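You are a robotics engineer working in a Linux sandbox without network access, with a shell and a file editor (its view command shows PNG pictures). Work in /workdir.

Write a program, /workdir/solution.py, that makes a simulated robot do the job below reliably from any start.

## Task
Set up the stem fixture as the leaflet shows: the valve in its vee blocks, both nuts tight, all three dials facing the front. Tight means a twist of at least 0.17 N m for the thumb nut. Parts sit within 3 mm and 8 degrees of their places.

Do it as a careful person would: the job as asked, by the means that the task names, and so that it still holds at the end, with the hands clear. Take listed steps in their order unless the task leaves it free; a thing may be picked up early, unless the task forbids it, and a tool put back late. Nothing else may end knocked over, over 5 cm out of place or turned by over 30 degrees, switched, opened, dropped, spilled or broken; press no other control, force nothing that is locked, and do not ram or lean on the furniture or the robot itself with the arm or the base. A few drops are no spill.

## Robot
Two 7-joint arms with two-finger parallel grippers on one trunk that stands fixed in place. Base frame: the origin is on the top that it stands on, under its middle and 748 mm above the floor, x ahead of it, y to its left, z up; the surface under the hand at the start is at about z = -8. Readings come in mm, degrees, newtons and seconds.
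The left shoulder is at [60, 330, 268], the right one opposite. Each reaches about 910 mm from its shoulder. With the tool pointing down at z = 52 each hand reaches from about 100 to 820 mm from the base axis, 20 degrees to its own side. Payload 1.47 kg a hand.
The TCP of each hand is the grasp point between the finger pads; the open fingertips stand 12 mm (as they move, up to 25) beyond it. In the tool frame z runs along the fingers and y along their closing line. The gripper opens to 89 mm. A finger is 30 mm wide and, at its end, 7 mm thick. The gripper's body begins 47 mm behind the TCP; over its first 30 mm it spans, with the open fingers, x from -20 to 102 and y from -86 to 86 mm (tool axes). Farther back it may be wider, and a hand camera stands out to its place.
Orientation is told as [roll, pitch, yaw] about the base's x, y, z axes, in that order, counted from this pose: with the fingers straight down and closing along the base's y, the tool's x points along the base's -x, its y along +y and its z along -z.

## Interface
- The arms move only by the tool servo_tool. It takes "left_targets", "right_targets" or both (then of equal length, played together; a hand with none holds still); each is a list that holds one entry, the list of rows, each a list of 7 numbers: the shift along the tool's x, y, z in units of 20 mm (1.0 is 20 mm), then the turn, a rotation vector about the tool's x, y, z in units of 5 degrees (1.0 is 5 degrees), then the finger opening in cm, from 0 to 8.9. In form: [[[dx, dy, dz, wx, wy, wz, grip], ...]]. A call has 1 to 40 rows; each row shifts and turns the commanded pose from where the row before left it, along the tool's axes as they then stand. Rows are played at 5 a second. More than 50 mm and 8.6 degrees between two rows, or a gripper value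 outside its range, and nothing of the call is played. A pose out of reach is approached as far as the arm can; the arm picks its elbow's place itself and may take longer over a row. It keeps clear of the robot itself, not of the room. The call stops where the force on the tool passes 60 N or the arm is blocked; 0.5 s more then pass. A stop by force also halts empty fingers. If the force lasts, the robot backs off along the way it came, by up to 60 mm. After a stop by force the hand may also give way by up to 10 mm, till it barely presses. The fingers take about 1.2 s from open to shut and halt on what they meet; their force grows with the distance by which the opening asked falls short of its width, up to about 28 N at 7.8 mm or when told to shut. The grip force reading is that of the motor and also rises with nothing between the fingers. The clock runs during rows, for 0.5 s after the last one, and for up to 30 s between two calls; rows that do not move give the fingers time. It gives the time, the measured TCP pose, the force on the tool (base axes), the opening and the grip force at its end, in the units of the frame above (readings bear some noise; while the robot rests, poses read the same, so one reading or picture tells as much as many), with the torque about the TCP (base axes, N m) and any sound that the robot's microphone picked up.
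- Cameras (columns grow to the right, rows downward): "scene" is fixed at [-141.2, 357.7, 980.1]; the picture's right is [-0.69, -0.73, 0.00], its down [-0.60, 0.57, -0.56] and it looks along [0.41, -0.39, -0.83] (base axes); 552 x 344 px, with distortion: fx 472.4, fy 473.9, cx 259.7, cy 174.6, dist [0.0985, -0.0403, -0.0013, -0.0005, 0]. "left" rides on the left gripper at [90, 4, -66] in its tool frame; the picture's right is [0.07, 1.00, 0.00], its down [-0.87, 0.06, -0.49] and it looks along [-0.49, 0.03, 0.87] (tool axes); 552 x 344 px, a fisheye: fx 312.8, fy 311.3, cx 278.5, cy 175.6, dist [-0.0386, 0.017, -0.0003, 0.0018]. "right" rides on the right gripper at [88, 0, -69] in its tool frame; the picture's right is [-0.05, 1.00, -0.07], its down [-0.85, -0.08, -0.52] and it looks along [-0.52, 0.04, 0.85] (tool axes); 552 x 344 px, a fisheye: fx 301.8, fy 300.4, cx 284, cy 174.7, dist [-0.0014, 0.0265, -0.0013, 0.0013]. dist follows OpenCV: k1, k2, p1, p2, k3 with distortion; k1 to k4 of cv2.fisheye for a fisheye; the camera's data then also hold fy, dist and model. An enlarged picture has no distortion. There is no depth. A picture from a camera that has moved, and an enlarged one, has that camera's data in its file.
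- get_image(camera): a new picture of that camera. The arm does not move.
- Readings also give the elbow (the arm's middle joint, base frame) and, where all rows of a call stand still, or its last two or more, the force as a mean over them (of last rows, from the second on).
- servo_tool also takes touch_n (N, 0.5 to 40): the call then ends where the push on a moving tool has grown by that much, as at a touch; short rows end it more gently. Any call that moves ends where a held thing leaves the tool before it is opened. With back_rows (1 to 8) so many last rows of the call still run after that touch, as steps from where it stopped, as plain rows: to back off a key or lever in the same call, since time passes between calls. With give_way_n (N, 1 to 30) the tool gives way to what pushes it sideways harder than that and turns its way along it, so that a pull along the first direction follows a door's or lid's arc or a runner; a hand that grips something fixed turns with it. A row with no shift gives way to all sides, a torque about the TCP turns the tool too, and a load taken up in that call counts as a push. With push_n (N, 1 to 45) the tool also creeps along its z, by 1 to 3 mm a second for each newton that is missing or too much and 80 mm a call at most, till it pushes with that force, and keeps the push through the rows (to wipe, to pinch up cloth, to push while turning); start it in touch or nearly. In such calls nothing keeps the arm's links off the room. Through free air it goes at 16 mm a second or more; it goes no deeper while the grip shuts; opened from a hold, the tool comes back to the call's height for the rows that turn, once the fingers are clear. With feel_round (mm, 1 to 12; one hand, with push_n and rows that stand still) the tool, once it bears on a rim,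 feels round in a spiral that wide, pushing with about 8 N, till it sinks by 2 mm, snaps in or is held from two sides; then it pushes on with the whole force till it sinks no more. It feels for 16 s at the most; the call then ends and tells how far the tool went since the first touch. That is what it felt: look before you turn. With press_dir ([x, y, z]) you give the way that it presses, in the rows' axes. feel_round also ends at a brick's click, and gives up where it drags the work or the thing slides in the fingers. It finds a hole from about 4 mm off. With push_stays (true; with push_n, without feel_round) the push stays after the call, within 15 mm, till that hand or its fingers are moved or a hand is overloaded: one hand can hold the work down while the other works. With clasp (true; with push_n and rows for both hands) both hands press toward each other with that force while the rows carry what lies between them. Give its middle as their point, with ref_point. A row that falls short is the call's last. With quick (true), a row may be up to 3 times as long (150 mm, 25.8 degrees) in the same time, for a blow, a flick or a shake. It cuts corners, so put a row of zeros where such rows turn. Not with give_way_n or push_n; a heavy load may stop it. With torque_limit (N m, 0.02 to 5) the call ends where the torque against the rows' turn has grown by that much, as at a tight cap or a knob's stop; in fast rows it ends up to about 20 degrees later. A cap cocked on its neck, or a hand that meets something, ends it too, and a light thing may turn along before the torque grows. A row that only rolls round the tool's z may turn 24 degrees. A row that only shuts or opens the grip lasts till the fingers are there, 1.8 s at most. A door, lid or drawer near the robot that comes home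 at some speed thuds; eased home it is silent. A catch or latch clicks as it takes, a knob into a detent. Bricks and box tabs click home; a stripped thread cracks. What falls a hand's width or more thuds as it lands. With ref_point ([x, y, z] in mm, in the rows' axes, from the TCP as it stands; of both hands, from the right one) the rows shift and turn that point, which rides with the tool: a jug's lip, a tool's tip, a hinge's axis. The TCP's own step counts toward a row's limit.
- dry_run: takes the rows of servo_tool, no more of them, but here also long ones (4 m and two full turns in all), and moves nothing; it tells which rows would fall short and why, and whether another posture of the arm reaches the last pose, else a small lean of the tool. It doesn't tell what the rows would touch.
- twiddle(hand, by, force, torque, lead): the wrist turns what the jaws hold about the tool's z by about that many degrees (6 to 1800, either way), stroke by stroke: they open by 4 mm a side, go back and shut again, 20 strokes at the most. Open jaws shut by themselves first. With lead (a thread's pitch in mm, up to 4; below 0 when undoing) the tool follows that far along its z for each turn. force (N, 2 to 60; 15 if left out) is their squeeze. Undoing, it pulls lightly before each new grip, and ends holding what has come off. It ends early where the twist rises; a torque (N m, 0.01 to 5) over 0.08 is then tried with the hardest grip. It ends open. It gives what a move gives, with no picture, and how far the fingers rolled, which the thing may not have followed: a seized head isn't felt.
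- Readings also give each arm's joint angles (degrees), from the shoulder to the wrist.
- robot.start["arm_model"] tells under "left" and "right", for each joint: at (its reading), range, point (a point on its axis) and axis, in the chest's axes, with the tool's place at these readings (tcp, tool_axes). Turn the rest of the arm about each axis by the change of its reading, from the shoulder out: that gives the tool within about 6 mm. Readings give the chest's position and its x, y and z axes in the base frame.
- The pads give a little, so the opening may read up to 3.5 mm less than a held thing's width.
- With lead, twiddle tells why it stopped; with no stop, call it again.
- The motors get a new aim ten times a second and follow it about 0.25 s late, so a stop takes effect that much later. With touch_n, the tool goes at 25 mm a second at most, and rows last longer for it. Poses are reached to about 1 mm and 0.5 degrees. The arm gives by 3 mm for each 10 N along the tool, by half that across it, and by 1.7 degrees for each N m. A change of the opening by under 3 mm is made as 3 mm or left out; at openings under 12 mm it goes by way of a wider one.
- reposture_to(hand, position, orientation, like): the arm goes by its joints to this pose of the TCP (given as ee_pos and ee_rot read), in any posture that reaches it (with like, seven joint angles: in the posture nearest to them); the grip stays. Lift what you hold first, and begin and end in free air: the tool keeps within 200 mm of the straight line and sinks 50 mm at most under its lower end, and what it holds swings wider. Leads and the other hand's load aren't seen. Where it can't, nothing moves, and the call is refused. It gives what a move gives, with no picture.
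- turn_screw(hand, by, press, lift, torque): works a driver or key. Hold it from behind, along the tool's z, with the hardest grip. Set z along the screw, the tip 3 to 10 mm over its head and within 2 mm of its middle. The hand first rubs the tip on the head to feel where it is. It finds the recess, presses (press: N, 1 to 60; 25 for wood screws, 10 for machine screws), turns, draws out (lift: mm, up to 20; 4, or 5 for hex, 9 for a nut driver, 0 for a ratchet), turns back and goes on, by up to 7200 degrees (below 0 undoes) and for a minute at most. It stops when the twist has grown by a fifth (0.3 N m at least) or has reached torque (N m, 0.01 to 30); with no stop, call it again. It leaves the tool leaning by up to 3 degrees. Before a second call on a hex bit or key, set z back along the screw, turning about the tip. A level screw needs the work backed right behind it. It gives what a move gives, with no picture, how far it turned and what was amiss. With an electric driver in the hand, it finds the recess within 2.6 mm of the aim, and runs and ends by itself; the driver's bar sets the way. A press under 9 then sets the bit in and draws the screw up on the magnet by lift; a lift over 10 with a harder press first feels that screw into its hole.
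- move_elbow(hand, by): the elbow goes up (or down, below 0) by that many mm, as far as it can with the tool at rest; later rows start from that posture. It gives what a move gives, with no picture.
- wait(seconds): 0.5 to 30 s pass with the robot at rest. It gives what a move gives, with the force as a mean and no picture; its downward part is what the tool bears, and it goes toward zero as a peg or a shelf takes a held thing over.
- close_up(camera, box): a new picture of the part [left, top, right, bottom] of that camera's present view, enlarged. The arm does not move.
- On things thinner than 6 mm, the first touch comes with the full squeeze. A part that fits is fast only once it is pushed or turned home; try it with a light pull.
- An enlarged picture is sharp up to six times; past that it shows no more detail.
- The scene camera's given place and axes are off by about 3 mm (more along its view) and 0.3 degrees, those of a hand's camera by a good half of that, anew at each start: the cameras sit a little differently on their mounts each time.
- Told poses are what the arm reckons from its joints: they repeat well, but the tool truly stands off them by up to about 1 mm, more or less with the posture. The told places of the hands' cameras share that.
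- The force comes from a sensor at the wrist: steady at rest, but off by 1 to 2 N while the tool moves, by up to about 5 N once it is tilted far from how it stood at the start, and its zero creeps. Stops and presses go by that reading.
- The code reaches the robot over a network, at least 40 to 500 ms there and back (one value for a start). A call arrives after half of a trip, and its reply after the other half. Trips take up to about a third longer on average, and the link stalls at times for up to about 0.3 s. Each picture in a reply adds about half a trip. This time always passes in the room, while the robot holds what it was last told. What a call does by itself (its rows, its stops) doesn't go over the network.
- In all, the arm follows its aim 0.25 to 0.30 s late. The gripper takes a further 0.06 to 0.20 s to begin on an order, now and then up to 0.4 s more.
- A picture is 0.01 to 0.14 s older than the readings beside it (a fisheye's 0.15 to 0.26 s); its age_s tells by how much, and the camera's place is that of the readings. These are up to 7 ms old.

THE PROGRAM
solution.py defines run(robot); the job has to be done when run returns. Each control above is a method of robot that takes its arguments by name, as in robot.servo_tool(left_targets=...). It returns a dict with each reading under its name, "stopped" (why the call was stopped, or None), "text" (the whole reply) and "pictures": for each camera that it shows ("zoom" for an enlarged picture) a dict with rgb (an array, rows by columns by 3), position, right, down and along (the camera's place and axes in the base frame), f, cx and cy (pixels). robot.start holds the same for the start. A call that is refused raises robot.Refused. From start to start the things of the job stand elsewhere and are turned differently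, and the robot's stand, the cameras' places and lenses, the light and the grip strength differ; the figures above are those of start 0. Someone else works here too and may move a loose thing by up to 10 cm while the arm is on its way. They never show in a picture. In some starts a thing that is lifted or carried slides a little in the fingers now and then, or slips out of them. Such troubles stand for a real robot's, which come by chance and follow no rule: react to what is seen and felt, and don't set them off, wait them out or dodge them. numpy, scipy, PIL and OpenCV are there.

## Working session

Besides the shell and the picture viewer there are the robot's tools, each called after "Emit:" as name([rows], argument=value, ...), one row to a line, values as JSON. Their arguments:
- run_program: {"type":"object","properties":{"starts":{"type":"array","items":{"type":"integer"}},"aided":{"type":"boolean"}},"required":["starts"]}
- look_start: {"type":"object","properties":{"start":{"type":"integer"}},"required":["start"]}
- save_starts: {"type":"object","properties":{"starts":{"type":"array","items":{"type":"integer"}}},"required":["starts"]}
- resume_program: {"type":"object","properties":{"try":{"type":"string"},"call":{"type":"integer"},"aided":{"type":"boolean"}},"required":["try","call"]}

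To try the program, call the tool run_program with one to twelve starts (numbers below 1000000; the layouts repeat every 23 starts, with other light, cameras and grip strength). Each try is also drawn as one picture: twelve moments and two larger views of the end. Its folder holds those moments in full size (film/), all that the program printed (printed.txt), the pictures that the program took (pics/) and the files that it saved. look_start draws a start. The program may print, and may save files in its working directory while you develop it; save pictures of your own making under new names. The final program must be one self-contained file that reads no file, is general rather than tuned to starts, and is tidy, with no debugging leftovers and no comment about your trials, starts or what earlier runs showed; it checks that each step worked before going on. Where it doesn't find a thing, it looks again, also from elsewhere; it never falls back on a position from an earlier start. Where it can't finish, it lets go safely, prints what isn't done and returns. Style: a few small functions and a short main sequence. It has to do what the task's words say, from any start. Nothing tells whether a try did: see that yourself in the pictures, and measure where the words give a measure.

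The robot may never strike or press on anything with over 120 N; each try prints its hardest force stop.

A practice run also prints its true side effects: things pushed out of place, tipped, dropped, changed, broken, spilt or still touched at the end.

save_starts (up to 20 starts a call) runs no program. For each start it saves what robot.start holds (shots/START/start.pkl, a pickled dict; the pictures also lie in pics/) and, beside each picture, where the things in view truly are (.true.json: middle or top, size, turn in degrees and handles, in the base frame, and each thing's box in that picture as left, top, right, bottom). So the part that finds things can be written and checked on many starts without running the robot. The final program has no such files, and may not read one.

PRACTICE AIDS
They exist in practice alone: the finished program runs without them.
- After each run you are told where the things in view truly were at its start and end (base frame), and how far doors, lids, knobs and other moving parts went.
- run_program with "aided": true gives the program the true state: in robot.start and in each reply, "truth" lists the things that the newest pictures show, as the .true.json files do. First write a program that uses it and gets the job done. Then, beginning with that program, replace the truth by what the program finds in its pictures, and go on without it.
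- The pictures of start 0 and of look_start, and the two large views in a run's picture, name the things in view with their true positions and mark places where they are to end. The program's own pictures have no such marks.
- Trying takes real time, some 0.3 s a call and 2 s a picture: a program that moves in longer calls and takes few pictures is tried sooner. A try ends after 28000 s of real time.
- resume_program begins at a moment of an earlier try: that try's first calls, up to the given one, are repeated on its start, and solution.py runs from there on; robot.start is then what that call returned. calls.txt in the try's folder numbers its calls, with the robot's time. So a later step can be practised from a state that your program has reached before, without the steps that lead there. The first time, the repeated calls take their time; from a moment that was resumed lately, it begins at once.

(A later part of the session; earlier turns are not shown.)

```bash
cd /workdir && wc -l src/*.py && cat src/e_arm.py
```

```text
  203 src/a_geom.py
  131 src/b_kit.py
  135 src/c_vision.py
  225 src/d_find.py
  278 src/e_arm.py
  128 src/f_bench.py
  232 src/g_survey.py
  164 src/h_plan.py
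  263 src/i_carry.py
  190 src/j_job.py
 1949 total
# ---------------------------------------------------------------- obstacles

class Relief:
    """The height of the highest thing over each spot, also with everything widened by each of the MARGINS."""
    CELL, CORNER, SIZE, MARGINS = 1.5, np.array([-300, -1000]), np.array([960, 1340]), (1, 3, 8)

    def __init__(self, things, floor):
        self.floor, heights = floor, np.full(self.SIZE, floor, np.float32)
        for thing in things:
            for corners, planes in zip(thing.shape.solids, thing.shape.planes):
                self.raise_to(heights, apply(thing.pose, corners), planes @ inv(thing.pose))
        self.maps = [cv2.dilate(heights, cv2.getStructuringElement(cv2.MORPH_ELLIPSE, (2 * m + 1,) * 2))
                     for m in self.MARGINS]

    def raise_to(self, heights, corners, planes):
        cells = np.round((corners[:, :2] - self.CORNER) / self.CELL).astype(np.int32)
        low, high = np.clip([cells.min(0), cells.max(0)], 0, self.SIZE - 1)
        shadow = np.zeros(high - low + 1, np.uint8)
        cv2.fillConvexPoly(shadow, cv2.convexHull(np.int32(cells - low)[:, ::-1].copy()), 1)
        cells, roof = np.argwhere(shadow) + low, planes[planes[:, 2] > .05]
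        top = (-((cells * self.CELL + self.CORNER) @ roof[:, :2].T + roof[:, 3]) / roof[:, 2]).min(1)
        heights[tuple(cells.T)] = np.maximum(heights[tuple(cells.T)], top)

    def headroom(self, poses, points):
        """For each margin and pose: how far the points, carried by that pose, stay above everything."""
        room, points = np.zeros((3, len(poses))), np.float32(np.c_[points, np.ones(len(points))].T)
        for first in range(0, len(poses), 100):
            placed = np.float32(poses[first:first + 100, :3]) @ points
            i, j = (np.int32(placed[:, k] / self.CELL + float(.5 - self.CORNER[k] / self.CELL)).clip(0, self.SIZE[k] - 1)
                    for k in (0, 1))
            cells = i * self.SIZE[1] + j
            room[:, first:first + 100] = [(placed[:, 2] - heights.take(cells)).min(1) for heights in self.maps]
        return room

    def lifted_over(self, poses, points):
        """A row of poses, raised in one hump so that the points pass well over everything."""
        tight, _, wide = self.headroom(poses, points)
        over_floor = (poses[:, 2, :3] @ points.T).min(1) + poses[:, 2, 3] - self.floor
        needed = poses[:, 2, 3] + np.maximum(22 - np.maximum(wide, tight - 90), 68 - over_floor).clip(0)
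        needed = sliding_window_view(np.pad(needed, 3, 'edge'), 7).max(1)
        poses[:, 2, 3] = np.minimum(np.maximum.accumulate(needed), np.maximum.accumulate(needed[::-1])[::-1])
        return poses

    def crowding(self, poses, points):
        """A cost for each pose that grows as the points come near things, and is infinite if they touch."""
        tight, near, wide = self.headroom(poses, points)
        return np.where(tight < 1.2, np.inf, 1.5 * (near < 1.2) + .3 * (wide < 1.2) + .6 * ramp(near, 4, 1.2))


def robot_body(shoulders):
    """The columns of the arms and the mast between them."""
    solids = [lathe([(56, -10), (50, 60)]), box([-90, 80], [-28, 28], [60, 102]),
              np.vstack([ring(20, 100), ring(20, 700, shift(-220, 0, 0))])]
    for x, y, _ in shoulders:
        solids += [lathe([(67, 0), (66, 14)], shift(x, y, 0)), lathe([(50, 0), (52, 330)], shift(x, y, 0))]
    return Thing('robot', Shape([('dark', solid) for solid in solids]), SAME, True)


# ---------------------------------------------------------------- the hands

DOWN, WIDE_OPEN = UPSIDE_DOWN, 88.
UPPER_ARM, FOREARM, WRIST_OFFSET, WRIST = 298., 351., 76., -247 * Z
TUCK = 25  # how far, at least, the elbow of an outstretched arm leans away from a wall
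NEAR_TABLE = box(range(100, 400, 6), range(-380, 381, 6), [0])


class Mishap(Exception):
    """A step did not go as planned."""


def fingertip(opening):
    """How far the fingertips stand beyond the TCP."""
    return np.sqrt(55 ** 2 - (opening / 2 - 9) ** 2) - 30


@lru_cache(64)
def fingers(narrow, wide):
    """The room that the fingers take up between two openings."""
    inner, outer, tip = narrow / 2, wide / 2, max(fingertip(narrow), fingertip(wide))
    knuckle = (inner + 3, tip - 42), (outer + 18, tip - 41), (min(outer + 62, 86), tip - 68), (86, -77), (12, -77)
    solids = [box([-15.5, 15.5], [inner, outer + 7], [tip - 44, tip]),
              box([-8, 8], [inner + 7, outer + 13], [tip - 44, tip - 8]),
              np.array([(x, y, z) for x in (-15, 15) for y, z in knuckle])]
    return Shape([('dark', solid * [1, side, 1]) for solid in solids for side in (-1, 1)])


def between(a, b, step, degrees=7.8):
    """Poses on the straight way from a to b, without a."""
    rotation = rotation_vector(inv(a) @ b)
    count = int(max(distance(a, b) / step, norm(rotation) / degrees)) + 1
    return [moved_to(a @ turn(rotation * t), a[:3, 3] * (1 - t) + b[:3, 3] * t) for t in np.arange(1, count + 1) / count]


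class Hand:
    def __init__(self, robot, side):
        self.robot, self.side, self.outward = robot, side, 1 if side == 'left' else -1
        self.read(robot.start)
        self.opening, self.lens = self.width, robot.start['pictures'][side]
        self.mount = inv(self.pose) @ camera_pose(self.lens)
        self.mount_error, self.table_colour, self.snags, self.obstacles = SAME, None, [], []
        self.berth, self.cramped = self.pose, True
        self.shoulder = np.add(robot.start['chest position'], robot.start['arm_model'][side]['point'][0])
        camera = box([-18, 22], [-22, 22], [-36, 17]) + self.mount[:3, 3]
        self.body = Shape([('dark', np.vstack([box([-22, 22], [-60, 60], [-47]), box([-40, 40], [-62, 62], [-95, -150])])),
                           ('dark', camera), ('dark', np.vstack([camera[::2], box([35], [-12, 12], [-110, -150])])),
                           ('dark', lathe([(48, -150), (52, -290)], sides=12))])

    @property
    def parked(self):
        return distance(self.pose, self.berth) < 10

    def read(self, reply, aim=None):
        """Takes in a reply's readings; aim is the pose that the arm was told to end in, if that is known."""
        self.reply, self.width, self.still = reply, reply[f'{self.side}_grip_width'], False
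        tilt = Rotation.from_euler('xyz', reply[f'{self.side}_ee_rot'], degrees=True).as_rotvec(degrees=True)
        self.aim = self.pose = shift(*reply[f'{self.side}_ee_pos']) @ turn(tilt) @ DOWN
        self.joints = np.array(reply[f'{self.side}_joint angles'])
        self.roll = self.joints[6] * self.outward
        if aim is not None and not reply['stopped'] and distance(aim, self.pose) < 2:
            error = inv(aim) @ self.pose
            self.aim = aim @ nudge(.3 * np.r_[error[:3, 3], rotation_vector(error)])

    def rows(self, poses):
        steps = inv([self.aim, *poses[:-1]]) @ poses
        return np.c_[steps[:, :3, 3] / 20, rotation_vector(steps) / 5, np.full(len(steps), self.opening / 10)].tolist()

    def play(self, poses, **options):
        """Moves through the poses; tells whether it got through."""
        for stage in np.array_split(poses, (len(poses) + 39) // 40):
            self.read(self.robot.servo_tool(**{f'{self.side}_targets': [self.rows(stage)]}, **options), stage[-1])
            if self.reply['stopped'] or ('out of reach' in self.reply['text'] and distance(self.pose, stage[-1]) > 6):
                return False
        return True

    def move(self, pose, step=40., **options):
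        return self.play(between(self.aim, pose, step), **options)

    def rise(self, height, step=25., **options):
        return self.move(shift(0, 0, height) @ self.aim, step, **options)

    def settle(self):
        if not self.still:
            self.read(self.robot.wait(seconds=.5), self.aim)
            self.still = True

    def grip(self, opening):
        self.opening = opening
        self.play([self.aim])

    def reposture(self, like):
        """Takes the posture nearest to these joint angles, with the tool back where it is."""
        place, tilt = self.reply[f'{self.side}_ee_pos'], self.reply[f'{self.side}_ee_rot']
        with suppress(self.robot.Refused):
            self.read(self.robot.reposture_to(hand=self.side, position=place, orientation=tilt, like=list(map(float, like))))

    def mind_elbow(self):
        """Brings the elbow back up if it has sagged; beside a wall, tucks that of an outstretched arm inward."""
        reach = apply(self.pose, WRIST) - self.shoulder
        normal = np.cross(reach, self.reply[f'{self.side}_elbow'] - self.shoulder)
        if self.cramped and self.joints[1] > 35:
            if self.joints[2] > -TUCK:
                self.reposture(self.joints + np.array([.4, 0, -1, 0, 1, 0, 0]) * (self.joints[2] + TUCK + 15))
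        elif angle(normal, np.cross(reach, Z)) > (5 if self.cramped and normal[2] * self.outward > 0 else 32):
            with suppress(self.robot.Refused):
                self.read(self.robot.move_elbow(hand=self.side, by=300), self.aim)

    def reaches(self, poses):
        """Asks the robot whether the arm can follow these poses from where it is."""
        chosen = np.unique(np.linspace(0, len(poses) - 1, 40).round().astype(int))
        try:
            reply = self.robot.dry_run(**{f'{self.side}_targets': [self.rows(np.array(poses)[chosen])]})
        except self.robot.Refused:
            return False
        return 'every row is in reach' in reply['text']

    def skin(self, narrow, wide):
        return np.vstack([fingers(round(narrow), round(wide)).skin, self.body.skin])

    def posture(self, poses):
        """Bearing from the shoulder, lean from straight down and wrist roll (0: camera outward) of tool poses."""
        heading = bearing(poses[:, :3, 3] - 200 * poses[:, :3, 2] - self.shoulder)
        local = Rotation.from_euler('z', -heading, degrees=True).as_matrix() @ poses[:, :3, :3]
        lean = unit(np.cross(-Z, local[:, :, 2])) * angle(-Z, local[:, :, 2])[:, None]
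        return heading, lean, bearing(Rotation.from_rotvec(-lean, degrees=True).apply(local[:, :, 0].copy()))

    def elbow_room(self, poses):
        """For tool poses: how far the arm is stretched, and how far its bowed forearm stays from the obstacles."""
        wrist, ahead = apply_each(poses, WRIST) - self.shoulder, poses[:, :3, 2]
        reach = wrist + WRIST_OFFSET * unit(np.cross(np.cross(wrist, ahead), ahead))
        length, aside = norm(reach, axis=1, keepdims=True), unit(np.cross(Z, wrist))
        along = np.clip((length ** 2 + UPPER_ARM ** 2 - FOREARM ** 2) / (2 * length), -UPPER_ARM, UPPER_ARM)
        up, out = np.cross(unit(reach), aside), self.outward * aside
        tuck = np.radians(TUCK) * self.cramped * ramp(length, 520, 580)
        elbow = unit(reach) * along + unit(up - tuck * out) * np.sqrt(UPPER_ARM ** 2 - along ** 2)
        forearm = [wrist, reach] + [elbow + t * (reach - elbow) + 65 * unit(out + tuck * up) for t in (0, .3, .6)]
        gaps = [thing.shape.outside(apply(inv(thing.pose), self.shoulder + points))
                for thing in self.obstacles for points in forearm]
        return length[:, 0], np.min([np.full(len(poses), 500.), *gaps], 0)

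    def strain(self, poses):
        """A cost for each tool pose that grows toward the arm's limits and near poses that gave trouble."""
        _, lean, roll = self.posture(poses)
        wrist, (stretch, room) = apply_each(poses, WRIST), self.elbow_room(poses)
        tilt, out = norm(lean, axis=1), norm((wrist - self.shoulder)[:, :2], axis=1)
        to_other = norm(([wrist, poses[:, :3, 3]] - self.shoulder * [1, -1, 1])[..., :2], axis=2).min(0)
        cost = (stretch / 1350 + 3 * ramp(stretch, 570, 650) + 3 * ramp(out, 260, 130) + 3 * ramp(to_other, 280, 170)
                + (tilt / 50) ** 2 + .3 * (tilt > 3) + (roll / 200) ** 2 + 2 * ramp(abs(roll) + abs(lean[:, 0]), 140, 200)
                + 3 * ramp(room, 90, 50))
        trouble = sum(2 * np.exp(-(((poses - snag) / [.7, .7, .35, 70]) ** 2).sum((1, 2)))
                      + .8 * np.exp(-(norm(wrist - apply(snag, WRIST), axis=1) / 60) ** 2) for snag in self.snags)
        barred = (stretch > 650) | (stretch < 112) | (out < 120 + 90 * self.cramped) | (tilt > 68) | (room < 50)
        return np.where(barred | (trouble > 10), np.inf, cost + trouble)

    def arc(self, start, roll, goal, bulge):
        """Closely spaced poses that swing round the shoulder from start to goal, farther out by bulge midway."""
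        ends = np.array([start, goal])
        headings, leans, rolls = self.posture(ends)
        rolls[0] += 360 * round((roll - rolls[0]) / 360)
        offsets = ends[:, :3, 3] - self.shoulder
        ends = np.c_[headings, leans, rolls, bearing(offsets), norm(offsets[:, :2], axis=1), offsets[:, 2], [0, np.pi]]
        count = int(max(distance(start, goal) / 30, norm(np.diff(leans, axis=0)) / 5, np.ptp(headings + rolls) / 6.5)) + 1
        return np.array([shift(*self.shoulder + apply(turn(v[5] * Z), [v[6] + bulge * np.sin(v[8]), 0, v[7]]))
                         @ turn(v[0] * Z) @ turn(v[1:4]) @ turn((v[4] + 180) * Z) @ DOWN
                         for v in np.linspace(*ends, 3 * count + 1)])

    def route(self, start, roll, goal, relief, skin):
        """Poses that lead from above start to above goal over everything, with room for the elbow, or None."""
        found = []
        for bulge in (0, 50, 100, 150) if self.cramped else (0,):
            poses = relief.lifted_over(self.arc(start, roll, goal, bulge), skin)[::3]
            if poses[:, 2, 3].max() < max(560, start[2, 3], goal[2, 3]) + 1:
                stretch, room = self.elbow_room(poses)
                overstretched = stretch.max() > max(570, stretch[0], stretch[-1]) + 10
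                found.append((min(room.min(), 90) - bulge * (.05 + overstretched), list(poses)))
        return best_of(found)[1]

    def follow(self, poses):
        """Moves along the poses, and backs off if the arm runs into something."""
        steps = [self.aim] + [pose for a, b in zip([self.aim] + poses, poses) for pose in between(a, b, 46)]
        if not self.play(steps[1:]):
            trouble = self.reply['stopped'] or 'the arm fell short'
            if not self.reply['stopped']:
                self.snags.append(poses[-1])
            elif 'blocked' in trouble:
                self.snags.append(self.pose)
                self.move(steps[max(0, np.argmin([distance(step, self.pose) for step in steps]) - 2)])
            raise Mishap(trouble)

    def picture(self, point, radius):
        """An enlarged picture of the ball about a point, in multiples of the table's colour, without the fingers."""
        local = apply(inv(self.pose @ self.mount), point)
        middle = [self.lens['cx'], self.lens['cy']] + unit(local[:2]) * np.radians(angle(local, Z)) * self.lens['f']
        half, size = max(22, self.lens['f'] * np.arctan(radius / norm(local))), np.array(self.lens['rgb'].shape[1::-1])
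        window = np.r_[np.clip(middle - half, 0, size - 40), np.clip(middle + half, 40, size)]
        shot = self.robot.close_up(camera=self.side, box=window.astype(int).tolist())['pictures']['zoom']
        view = View(None, camera_pose(shot) @ self.mount_error, shot['f'], (shot['cx'], shot['cy']), side=self.side)
        tool = camera_pose(shot) @ inv(self.mount)
        apart = round(self.width) + 9 * (self.opening == 0)
        own = fingers(apart, apart).solids + self.body.solids[:1]
        free = covered(view, [apply(tool, solid) for solid in own], shot['rgb'].shape[:2], 3) == 0
        if self.table_colour is None:
            self.table_colour = commonest_colour(sample(shot['rgb'], view.project(NEAR_TABLE)))
        view.image = np.dstack([shot['rgb'] / self.table_colour, free]).astype(np.float32)
        return view


def camera_pose(shot):
    axes = Rotation.from_matrix(np.c_[shot['right'], shot['down'], shot['along']])
    return shift(*shot['position']) @ turn(axes.as_rotvec(degrees=True))


def commonest_colour(colours):
    logs = np.log(colours[colours.min(1) > 30] + 1.)
    hues = logs[:, [0, 2]] - logs[:, [1]]
    alike = norm(hues - hues[::60, None], axis=2) < .06
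    return np.exp(np.median(logs[alike[alike.sum(1).argmax()]], 0))
```

```bash
cd /workdir && cat src/f_bench.py
```

```text
# ---------------------------------------------------------------- the bench: what is known of it, and getting about

SIGHT_LINES = np.array([Z] + [apply(spin @ turn(lean * Y), Z) for lean in (16, 32, 48) for spin in spins(10)])
BERTHS = [(swung, 290, 60) for swung in (70, 55)] + [(swung, 230, 340) for swung in (40, 20, 0, -15, -30)]


class Bench:
    def __init__(self, robot):
        self.hands = [Hand(robot, side) for side in ('left', 'right')]
        self.things = [robot_body([hand.shoulder for hand in self.hands])]
        self.things += [Thing('foot', shape_of('foot', 1.), shift(*hand.shoulder[:2], 0), True) for hand in self.hands]
        self.floor, self.scale, self.lost, self.false_finds = -8., 1., [], []
        self.random = np.random.default_rng(0)

    def named(self, *names):
        return [thing for thing in self.things if thing.name in names]

    def loose(self, *names):
        return [thing for thing in self.named(*names or COUNTS) if not thing.fixed]

    def lacks(self, name):
        return len(self.named(name)) < COUNTS[name]

    @property
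    def plate(self):
        return self.named('plate')[0]

    def extras(self):
        """The finds in excess of the kit: those that lie oddly, or else the latest."""
        ranked = sorted(self.things, key=lambda t: (not t.fixed, freedom(t.name, t.pose) == FREE))
        return [part for name, count in COUNTS.items() for part in [t for t in ranked if t.name == name][count:]]

    def forget(self, part, false=False):
        self.things.remove(part)
        self.lost.append(part)
        if false:
            self.false_finds.append(part)

    def doubt(self, name, pose):
        """How much speaks against a find: all such parts are known, or a like find there has proved false."""
        false = sum(old.name == name and distance(old.pose, pose) < 15 for old in self.false_finds)
        return .15 * (not self.lacks(name)) + .08 * min(false, 3)

    def relief(self, *without):
        return Relief([thing for thing in self.things if thing not in without], self.floor)

    def limber(self, hand):
        """Sees to a free arm's posture; a wound-up shoulder is turned back where the upper arm is near upright."""
        if abs(hand.joints[2]) > 100:
            upright = shift(*hand.shoulder) @ turn(-35 * hand.outward * Z) @ shift(440, 0, 63) @ turn(180 * Z) @ DOWN
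            if way := hand.route(hand.pose, hand.roll, upright, self.relief(), hand.skin(0, WIDE_OPEN)):
                hand.follow(way + [upright])
                hand.reposture([35, 0, 0, 100, 0, 80, 0])
        hand.mind_elbow()

    def travel(self, hand, goal, relief, load=()):
        """Takes a hand over everything to a pose; tells whether the arm could."""
        if not load:
            self.limber(hand)
        hand.opening = 0 if load else WIDE_OPEN
        skin = np.vstack([hand.skin(hand.width, max(hand.width, hand.opening)), *load])
        way = hand.route(hand.pose, hand.roll, goal, relief, skin)
        if not way or not hand.reaches(way + [goal]):
            hand.snags.append(goal)
            return False
        while hand.cramped and len(way) > 5:
            hand.follow(way[:5])
            hand.mind_elbow()
            del way[:5]
        hand.follow(way + [goal])
        hand.mind_elbow()
        return True

    def share_room(self):
        """Gives each arm a berth to wait in, out at its side or else high up, and the things to keep its links off."""
        wall = self.named('wall')[0]
        for hand, other in zip(self.hands, self.hands[::-1]):
            berths = np.array([shift(*hand.shoulder) @ turn(swung * hand.outward * Z) @ shift(out, 0, up)
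                               @ turn(100 * hand.outward * Z) @ DOWN for swung, out, up in BERTHS])
            clear = self.relief().headroom(berths, lathe([(100, -30), (170, 0)]))[0] > 0
            hand.berth = berths[clear.argmax() if clear.any() else -1]
            hand.cramped = wall.shape.outside(apply(inv(wall.pose), [hand.shoulder]))[0] < 400
            other.obstacles = self.named('wall', 'leaflet') + [Thing('hand', shape_of('hand', 1.), hand.berth),
                                                               Thing('work', shape_of('work', 1.), self.plate.pose)]

    def park(self, hand):
        if not hand.parked and not self.travel(hand, hand.berth, self.relief()):
            raise Mishap(f'the {hand.side} arm cannot get out of the way')

    def make_room(self, hand):
        self.park(self.hands[hand is self.hands[0]])

    def screened(self, point, others):
        """For each other point: whether a fixed thing stands between it and this point."""
        return np.any([hidden(thing, others, point) for thing in self.things
                       if thing.fixed and thing.shape.outside(apply(inv(thing.pose), [point]))[0] > 2], 0)

    def picture(self, hand, point, radius):
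        hand.settle()
        view = hand.picture(point, radius)
        view.screens = self.named('robot', 'leaflet')
        return view

    def aim(self, point, away, direction=Z, hands=None):
        """Brings a camera to look at a point from about that direction; gives the hand that carries it."""
        lines = apply(swing(Z, direction), SIGHT_LINES)
        lines = list(lines[~self.screened(point, point + away * lines)])
        relief, options = self.relief(), {}
        for hand in hands or self.hands:
            held = spins(18) @ DOWN @ turn(20 * Y) @ shift(*-hand.mount[:3, 3])
            poses = np.vstack([shift(*point + away * line) @ swing(Z, line) @ held for line in lines or [Z]])
            costs = ((angle(apply_each(poses, hand.mount[:3, 3]) - point, direction) / 28) ** 2 + .5 * hand.parked
                     + abs(hand.posture(poses)[2] - hand.roll) / 300)
            clear = relief.headroom(poses, 1.25 * hand.skin(88, 88)[::3])[2] > 25
            options[hand] = poses, np.where(clear, costs, np.inf)
        for _ in range(8):
            totals = {hand: costs + hand.strain(poses) for hand, (poses, costs) in options.items()}
            hand = min(totals, key=lambda h: totals[h].min())
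            if np.isfinite(totals[hand].min()):
                self.make_room(hand)
                if self.travel(hand, options[hand][0][totals[hand].argmin()], relief):
                    return hand
        raise Mishap('no camera can be brought to look there')

    def look(self, point, radius, away, direction=Z, hands=None):
        return self.picture(self.aim(point, away, direction, hands), point, radius)
```

```bash
cd /workdir && cat src/i_carry.py
```

```text
# ---------------------------------------------------------------- taking and carrying

def above(pose, relief, skin, clearance, least):
    """The pose raised by at least `least`, and so far that the skin clears everything."""
    return shift(0, 0, max(least, clearance - relief.headroom(np.array([pose]), skin)[1, 0])) @ pose


def withdrawn(pose, height):
    """A tool pose raised in such a way that open fingers slide off what is between them."""
    way = Z - pose[:3, 1] * pose[2, 1]
    return shift(*way / way[2] * height) @ pose


def among(bench, view, subject):
    """The view with everything near its subject as what may hide that."""
    view.screens = [thing for thing in bench.things if thing is not subject and thing.name != 'wall'
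                    and norm(thing.middle - subject.middle) < thing.shape.radius + subject.shape.radius + 50]
    return view


def portrait(bench, hand, part):
    return among(bench, bench.picture(hand, part.middle, part.shape.radius + 25), part)


def relocate(bench, part, views):
    """Brings a part's pose up to date, also if it lies another way up; tells whether the views show it."""
    score, pose = best_of(track(part.shape, start, views, freedom(part.name, start), 10, part.name == 'valve')
                          for start in look_alikes(part.name, part.pose))
    found = [(score + .06 + .05 * (freedom(part.name, pose) == ON_LEVEL), score, pose)]
    for view, handy in product(views[-2:], (True, False)) if part.name in SMALL and score < SURE else ():
        _, guess = find_small(part.name, part.shape, level_at(bench, part.middle), view.without(view.screens, 1), handy)
        if guess is not None:
            score, pose = refine(part.shape, guess, views, freedom(part.name, guess))
            found.append((score + .05 * (freedom(part.name, pose) == ON_LEVEL), score, pose))
    _, score, pose = best_of(found)
    if score < .35:
        return False
    part.pose = pose
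    if part.name in PLAIN_TOPS and freedom(part.name, pose) == ON_LEVEL:
        part.pose = way_up(part.shape, pose, views[-1], np.multiply(PLAIN_TOPS[part.name], bench.scale))
    if part.name == 'dial' and abs(pose[2, 1]) > .97:
        flat = laid(part.shape, swing(pose[:3, 1], pose[2, 1] * Z) @ pose, level_at(bench, part.middle))
        _, part.pose = best_of([(.7 * score, pose), track(part.shape, flat, views, ON_LEVEL, 10)])
    return True


def confirm(bench, part, views):
    """Finds a part in the views or else by a look from above; forgets it if it is gone."""
    if not (relocate(bench, part, views) or relocate(bench, part, [portrait(bench, bench.aim(part.middle, 260), part)])):
        bench.forget(part, false=True)
        raise Mishap(f'the {part.name} is not where it was')


def examine(bench, part):
    """Close looks from two sides at a part that does not stand on a face; gives the pictures."""
    if freedom(part.name, part.pose) != FREE:
        return []
    across = .35 * unit(np.cross(Z, part.pose[:3, 2] + .2 * part.pose[:3, 0]))
    views = [portrait(bench, bench.aim(part.middle, 220, unit(Z + side)), part) for side in (across, -across)]
    confirm(bench, part, views)
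    return views


def hover_over(bench, plan):
    hand, relief = plan.hand, bench.relief()
    bench.make_room(hand)
    if not bench.travel(hand, above(plan.pick, relief, hand.skin(plan.width, WIDE_OPEN), 20, 50), relief):
        hand.snags.append(plan.pick)
        raise Mishap(f'the {plan.part.name} is out of reach')


def last_look(bench, plan, views):
    """Brings the hand over a part and corrects the plan by where that now lies."""
    hand, part, before = plan.hand, plan.part, plan.part.pose
    hover_over(bench, plan)
    hover = hand.pose
    confirm(bench, part, [*views, portrait(bench, hand, part)])
    if distance(hand.pose, hover) > 3:
        hover_over(bench, plan)
    part.pose = min(part.pose @ symmetries(part.name), key=lambda pose: norm(pose - before))
    if distance(before, part.pose) > 8 or norm(rotation_vector(inv(before) @ part.pose)) > 20:
        raise Mishap(f'the {part.name} has moved')
    if part.name in ROUND:
        part.pose = moved_to(swing(before[:3, 2], part.pose[:3, 2]) @ before, part.pose[:3, 3])
    plan.pick = part.pose @ inv(before) @ plan.pick


def holds(plan):
    return -3.5 < plan.hand.width - plan.width < 2.8


def grasp(plan):
    """Lowers the fingers round a part and shuts them."""
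    hand, pick = plan.hand, plan.pick
    hand.grip(plan.width + PLAY)
    hand.follow([withdrawn(pick, hand.pose[2, 3] - pick[2, 3] - 5)])
    if hand.move(pick, 4, touch_n=4) or distance(hand.pose, pick) < 2.5:
        hand.grip(0)
        if holds(plan):
            return
    hand.snags.append(pick)
    let_go(plan)
    raise Mishap(f'the fingers did not get hold of the {plan.part.name}')


def let_go(plan):
    hand = plan.hand
    hand.grip(plan.width + PLAY)
    clear = withdrawn(hand.aim, 55)
    if not hand.move(clear, 12):
        hand.mind_elbow()
        hand.move(clear, 12)
    hand.grip(WIDE_OPEN)


def slid_along(bridge, view):
    """How far a view shows the bridge to have slid along itself."""
    found = [refine(bridge.shape, bridge.pose @ shift(x, 0, 0), [view], (5, .6, 1.5, 1, 4, 1), bridge.pose, True)
             for x in range(-96, 97, 8)]
    _, pose = best_of((score - .05 * (distance(pose, bridge.pose) > 8), pose) for score, pose in found)
    return (inv(bridge.pose) @ pose)[0, 3] * (distance(pose, bridge.pose) > 8)


def in_hand(bench, plan, view, held):
    """How the part now sits in the fingers, as its pose in the tool's frame, and whether that could be seen.

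    One picture tells depth poorly, so little of a shift along the line of sight is believed.
    """
    hand, part = plan.hand, plan.part
    part.pose = hand.pose @ held
    view = among(bench, view, part)
    if part.name == 'bridge':
        held = held @ shift(slid_along(part, view), 0, 0)
    before = hand.pose @ held
    score, pose = refine(part.shape, before, [view], (1.5, .6, 1.5, 1, .5, 1), hand.pose, True)
    found = [(score - .02 * distance(pose, before), score, pose)]
    for pitch, x, z in product((0, -14, 14), (0, -4, 4), (0, 5)):
        if best_of(found)[0] < GOOD:
            slid = shift(x, 0, z + 12) @ turn(pitch * Y) @ shift(0, 0, -12)
            score, pose = refine(part.shape, hand.pose @ slid @ held, [view], (3, .6, 3, 1, 6, 1), hand.pose, True)
            change = .02 * min(distance(pose, before), 6) + .02 * min(angle(pose[:3, 2], before[:3, 2]), 5)
            found.append((score - change, score, pose))
    _, score, pose = best_of(found)
    if score < .25:
        return held, False
    pinch = apply(hand.pose, 12 * Z)
    sight, moved = pinch - view.eye, apply(pose @ inv(before), pinch) - pinch
    level_sight = sight * [1, 1, .4]
    part.pose = shift(*-.8 * sight * (moved @ level_sight) / (sight @ level_sight)) @ pose
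    return inv(hand.pose) @ part.pose, True


def drift_of(bench, base, view):
    """The small move that takes a fixed thing from where it is thought to be to where the view shows it."""
    step = adjust(base.shape, lambda x, _: base.pose @ nudge(x), (1, 1, .3, .01, .01, .4), [among(bench, view, base)],
                  (7, 5, 3, 2))
    return base.pose @ nudge(step) @ inv(base.pose)


def lower(hand, place):
    """Lowers what the hand holds till it bears; gives the height by which it stays short."""
    hand.move(moved_to(place, np.r_[place[:2, 3], hand.aim[2, 3]]), 8)
    hand.move(shift(0, 0, -4) @ place, 2.5, touch_n=3.5)
    return hand.pose[2, 3] - place[2, 3]


def feel_for_bush(hand, goal, held):
    """Lowers a dial till its tip is in the bush; gives its pose in the tool's frame, whose pitch is hard to see."""
    for pitch in (0, 4, -4, 8, -8):
        pitched = moved_to(turn(pitch * Y) @ held, held[:3, 3])
        if (short := lower(hand, goal @ inv(pitched))) < 27:
            return pitched
        hand.rise(max(48 - short, 5), 10)
    raise Mishap('the dial does not find its bush')


def work_home(plan, held, place):
    """Eases a part that has caught down to its place, by twisting and feeling round; tells whether it got there."""
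    hand, name = plan.hand, plan.part.name
    twists = np.array([1, 2, 3, 2, 1, 0, -1, -2, -3, -2, -1, 0] * 2) * (2.5 if name == 'dial' else 6)
    for twisting in (False,) if name in ('vee block', 'valve', 'bridge') else (True, True, False, True):
        if holds(plan) and hand.pose[2, 3] > place[2, 3] + 1.5 and norm((hand.pose - place)[:2, 3]) < 4.5:
            axis, down = shift(*(hand.aim @ held)[:3, 3]), (-hand.pose[2, :3]).tolist()
            if twisting:
                hand.play([axis @ turn(twist * Z) @ inv(axis) @ hand.aim for twist in twists], push_n=7, press_dir=down)
            else:
                hand.play([hand.aim] * 3, push_n=10, feel_round=3, press_dir=down)
    return -2.5 < hand.pose[2, 3] - place[2, 3] < 3 and norm((hand.pose - place)[:2, 3]) < 4.5


def deliver(bench, plan, goal, held, base):
    """Carries a held part over its goal, looks at both, and lowers it."""
    hand, part, relief = plan.hand, plan.part, bench.relief(plan.part)
    load = apply(held, part.shape.skin)
    hover = above(goal @ inv(held), relief, np.vstack([load, hand.skin(plan.width, plan.width)]), 16, 20)
    hand.follow(between(hand.aim, shift(0, 0, 20) @ hand.aim, 8))
    if not bench.travel(hand, hover, relief, [load]):
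        raise Mishap('the place is out of reach')
    for _ in range(1 if part.name == 'dial' else 3):
        middle = apply(hand.pose @ held, part.shape.middle)
        view = bench.picture(hand, (2 * middle + goal[:3, 3]) / 3, max(70, part.shape.radius + 20))
        if not holds(plan):
            raise Mishap(f'the {part.name} has slipped out')
        held, seen = in_hand(bench, plan, view, held)
        if base and not seen:
            raise Mishap(f'the {part.name} cannot be made out in the fingers')
        target = drift_of(bench, base, view) @ goal if base else goal
        if base and part.name == 'dial':
            held = feel_for_bush(hand, target, held)
        else:
            lower(hand, target @ inv(held))
        if not base or work_home(plan, held, target @ inv(held)) or not holds(plan):
            return
        hand.rise(hover[2, 3] - hand.pose[2, 3], 10)
    raise Mishap(f'the {part.name} does not go home')


def carry(bench, plan, views, base=None):
    """Takes a part to the plan's goal and lets it go there; else puts it back or notes its loss."""
    hand, part, goal = plan.hand, plan.part, plan.goal
    last_look(bench, plan, views)
    grasp(plan)
    held = inv(hand.pose) @ part.pose
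    try:
        deliver(bench, plan, goal, held, base)
    except Mishap:
        hand.grip(0)
        if hand.width > 2 or norm((hand.pose @ held - goal)[:2, 3]) > 15:
            put_back(bench, plan, held)
            bench.forget(part)
            raise
    let_go(plan)
    part.pose = goal


def shove(bench, plan):
    """Pushes or drags a part along with shut fingers; it then has to be found anew."""
    hand = plan.hand
    hover_over(bench, plan)
    hand.grip(0)
    if hand.move(plan.pick, 3, touch_n=3.5):
        hand.move(plan.place, 4, touch_n=10)
    elif distance(hand.pose, plan.pick) < 9:
        hand.move(plan.place @ inv(plan.pick) @ hand.aim, 3, push_n=4, press_dir=(-hand.pose[2, :3]).tolist())
    hand.rise(60)
    hand.snags.append(plan.pick)
    plan.part.pose = plan.goal
    bench.forget(plan.part)


def put_back(bench, plan, held):
    """Sets a part that is still held down where it was taken or, failing that, on what is under it."""
    hand = plan.hand
    if hand.width > 2:
        hand.snags.append(plan.place)
        with suppress(Mishap):
            bench.travel(hand, shift(0, 0, 40) @ plan.pick, bench.relief(plan.part), [apply(held, plan.part.shape.skin)])
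    if hand.width > 2:
        hand.rise(plan.pick[2, 3] - hand.pose[2, 3] - 2, 3, touch_n=3)
        let_go(plan)
    plan.part.pose = hand.pose @ held
```

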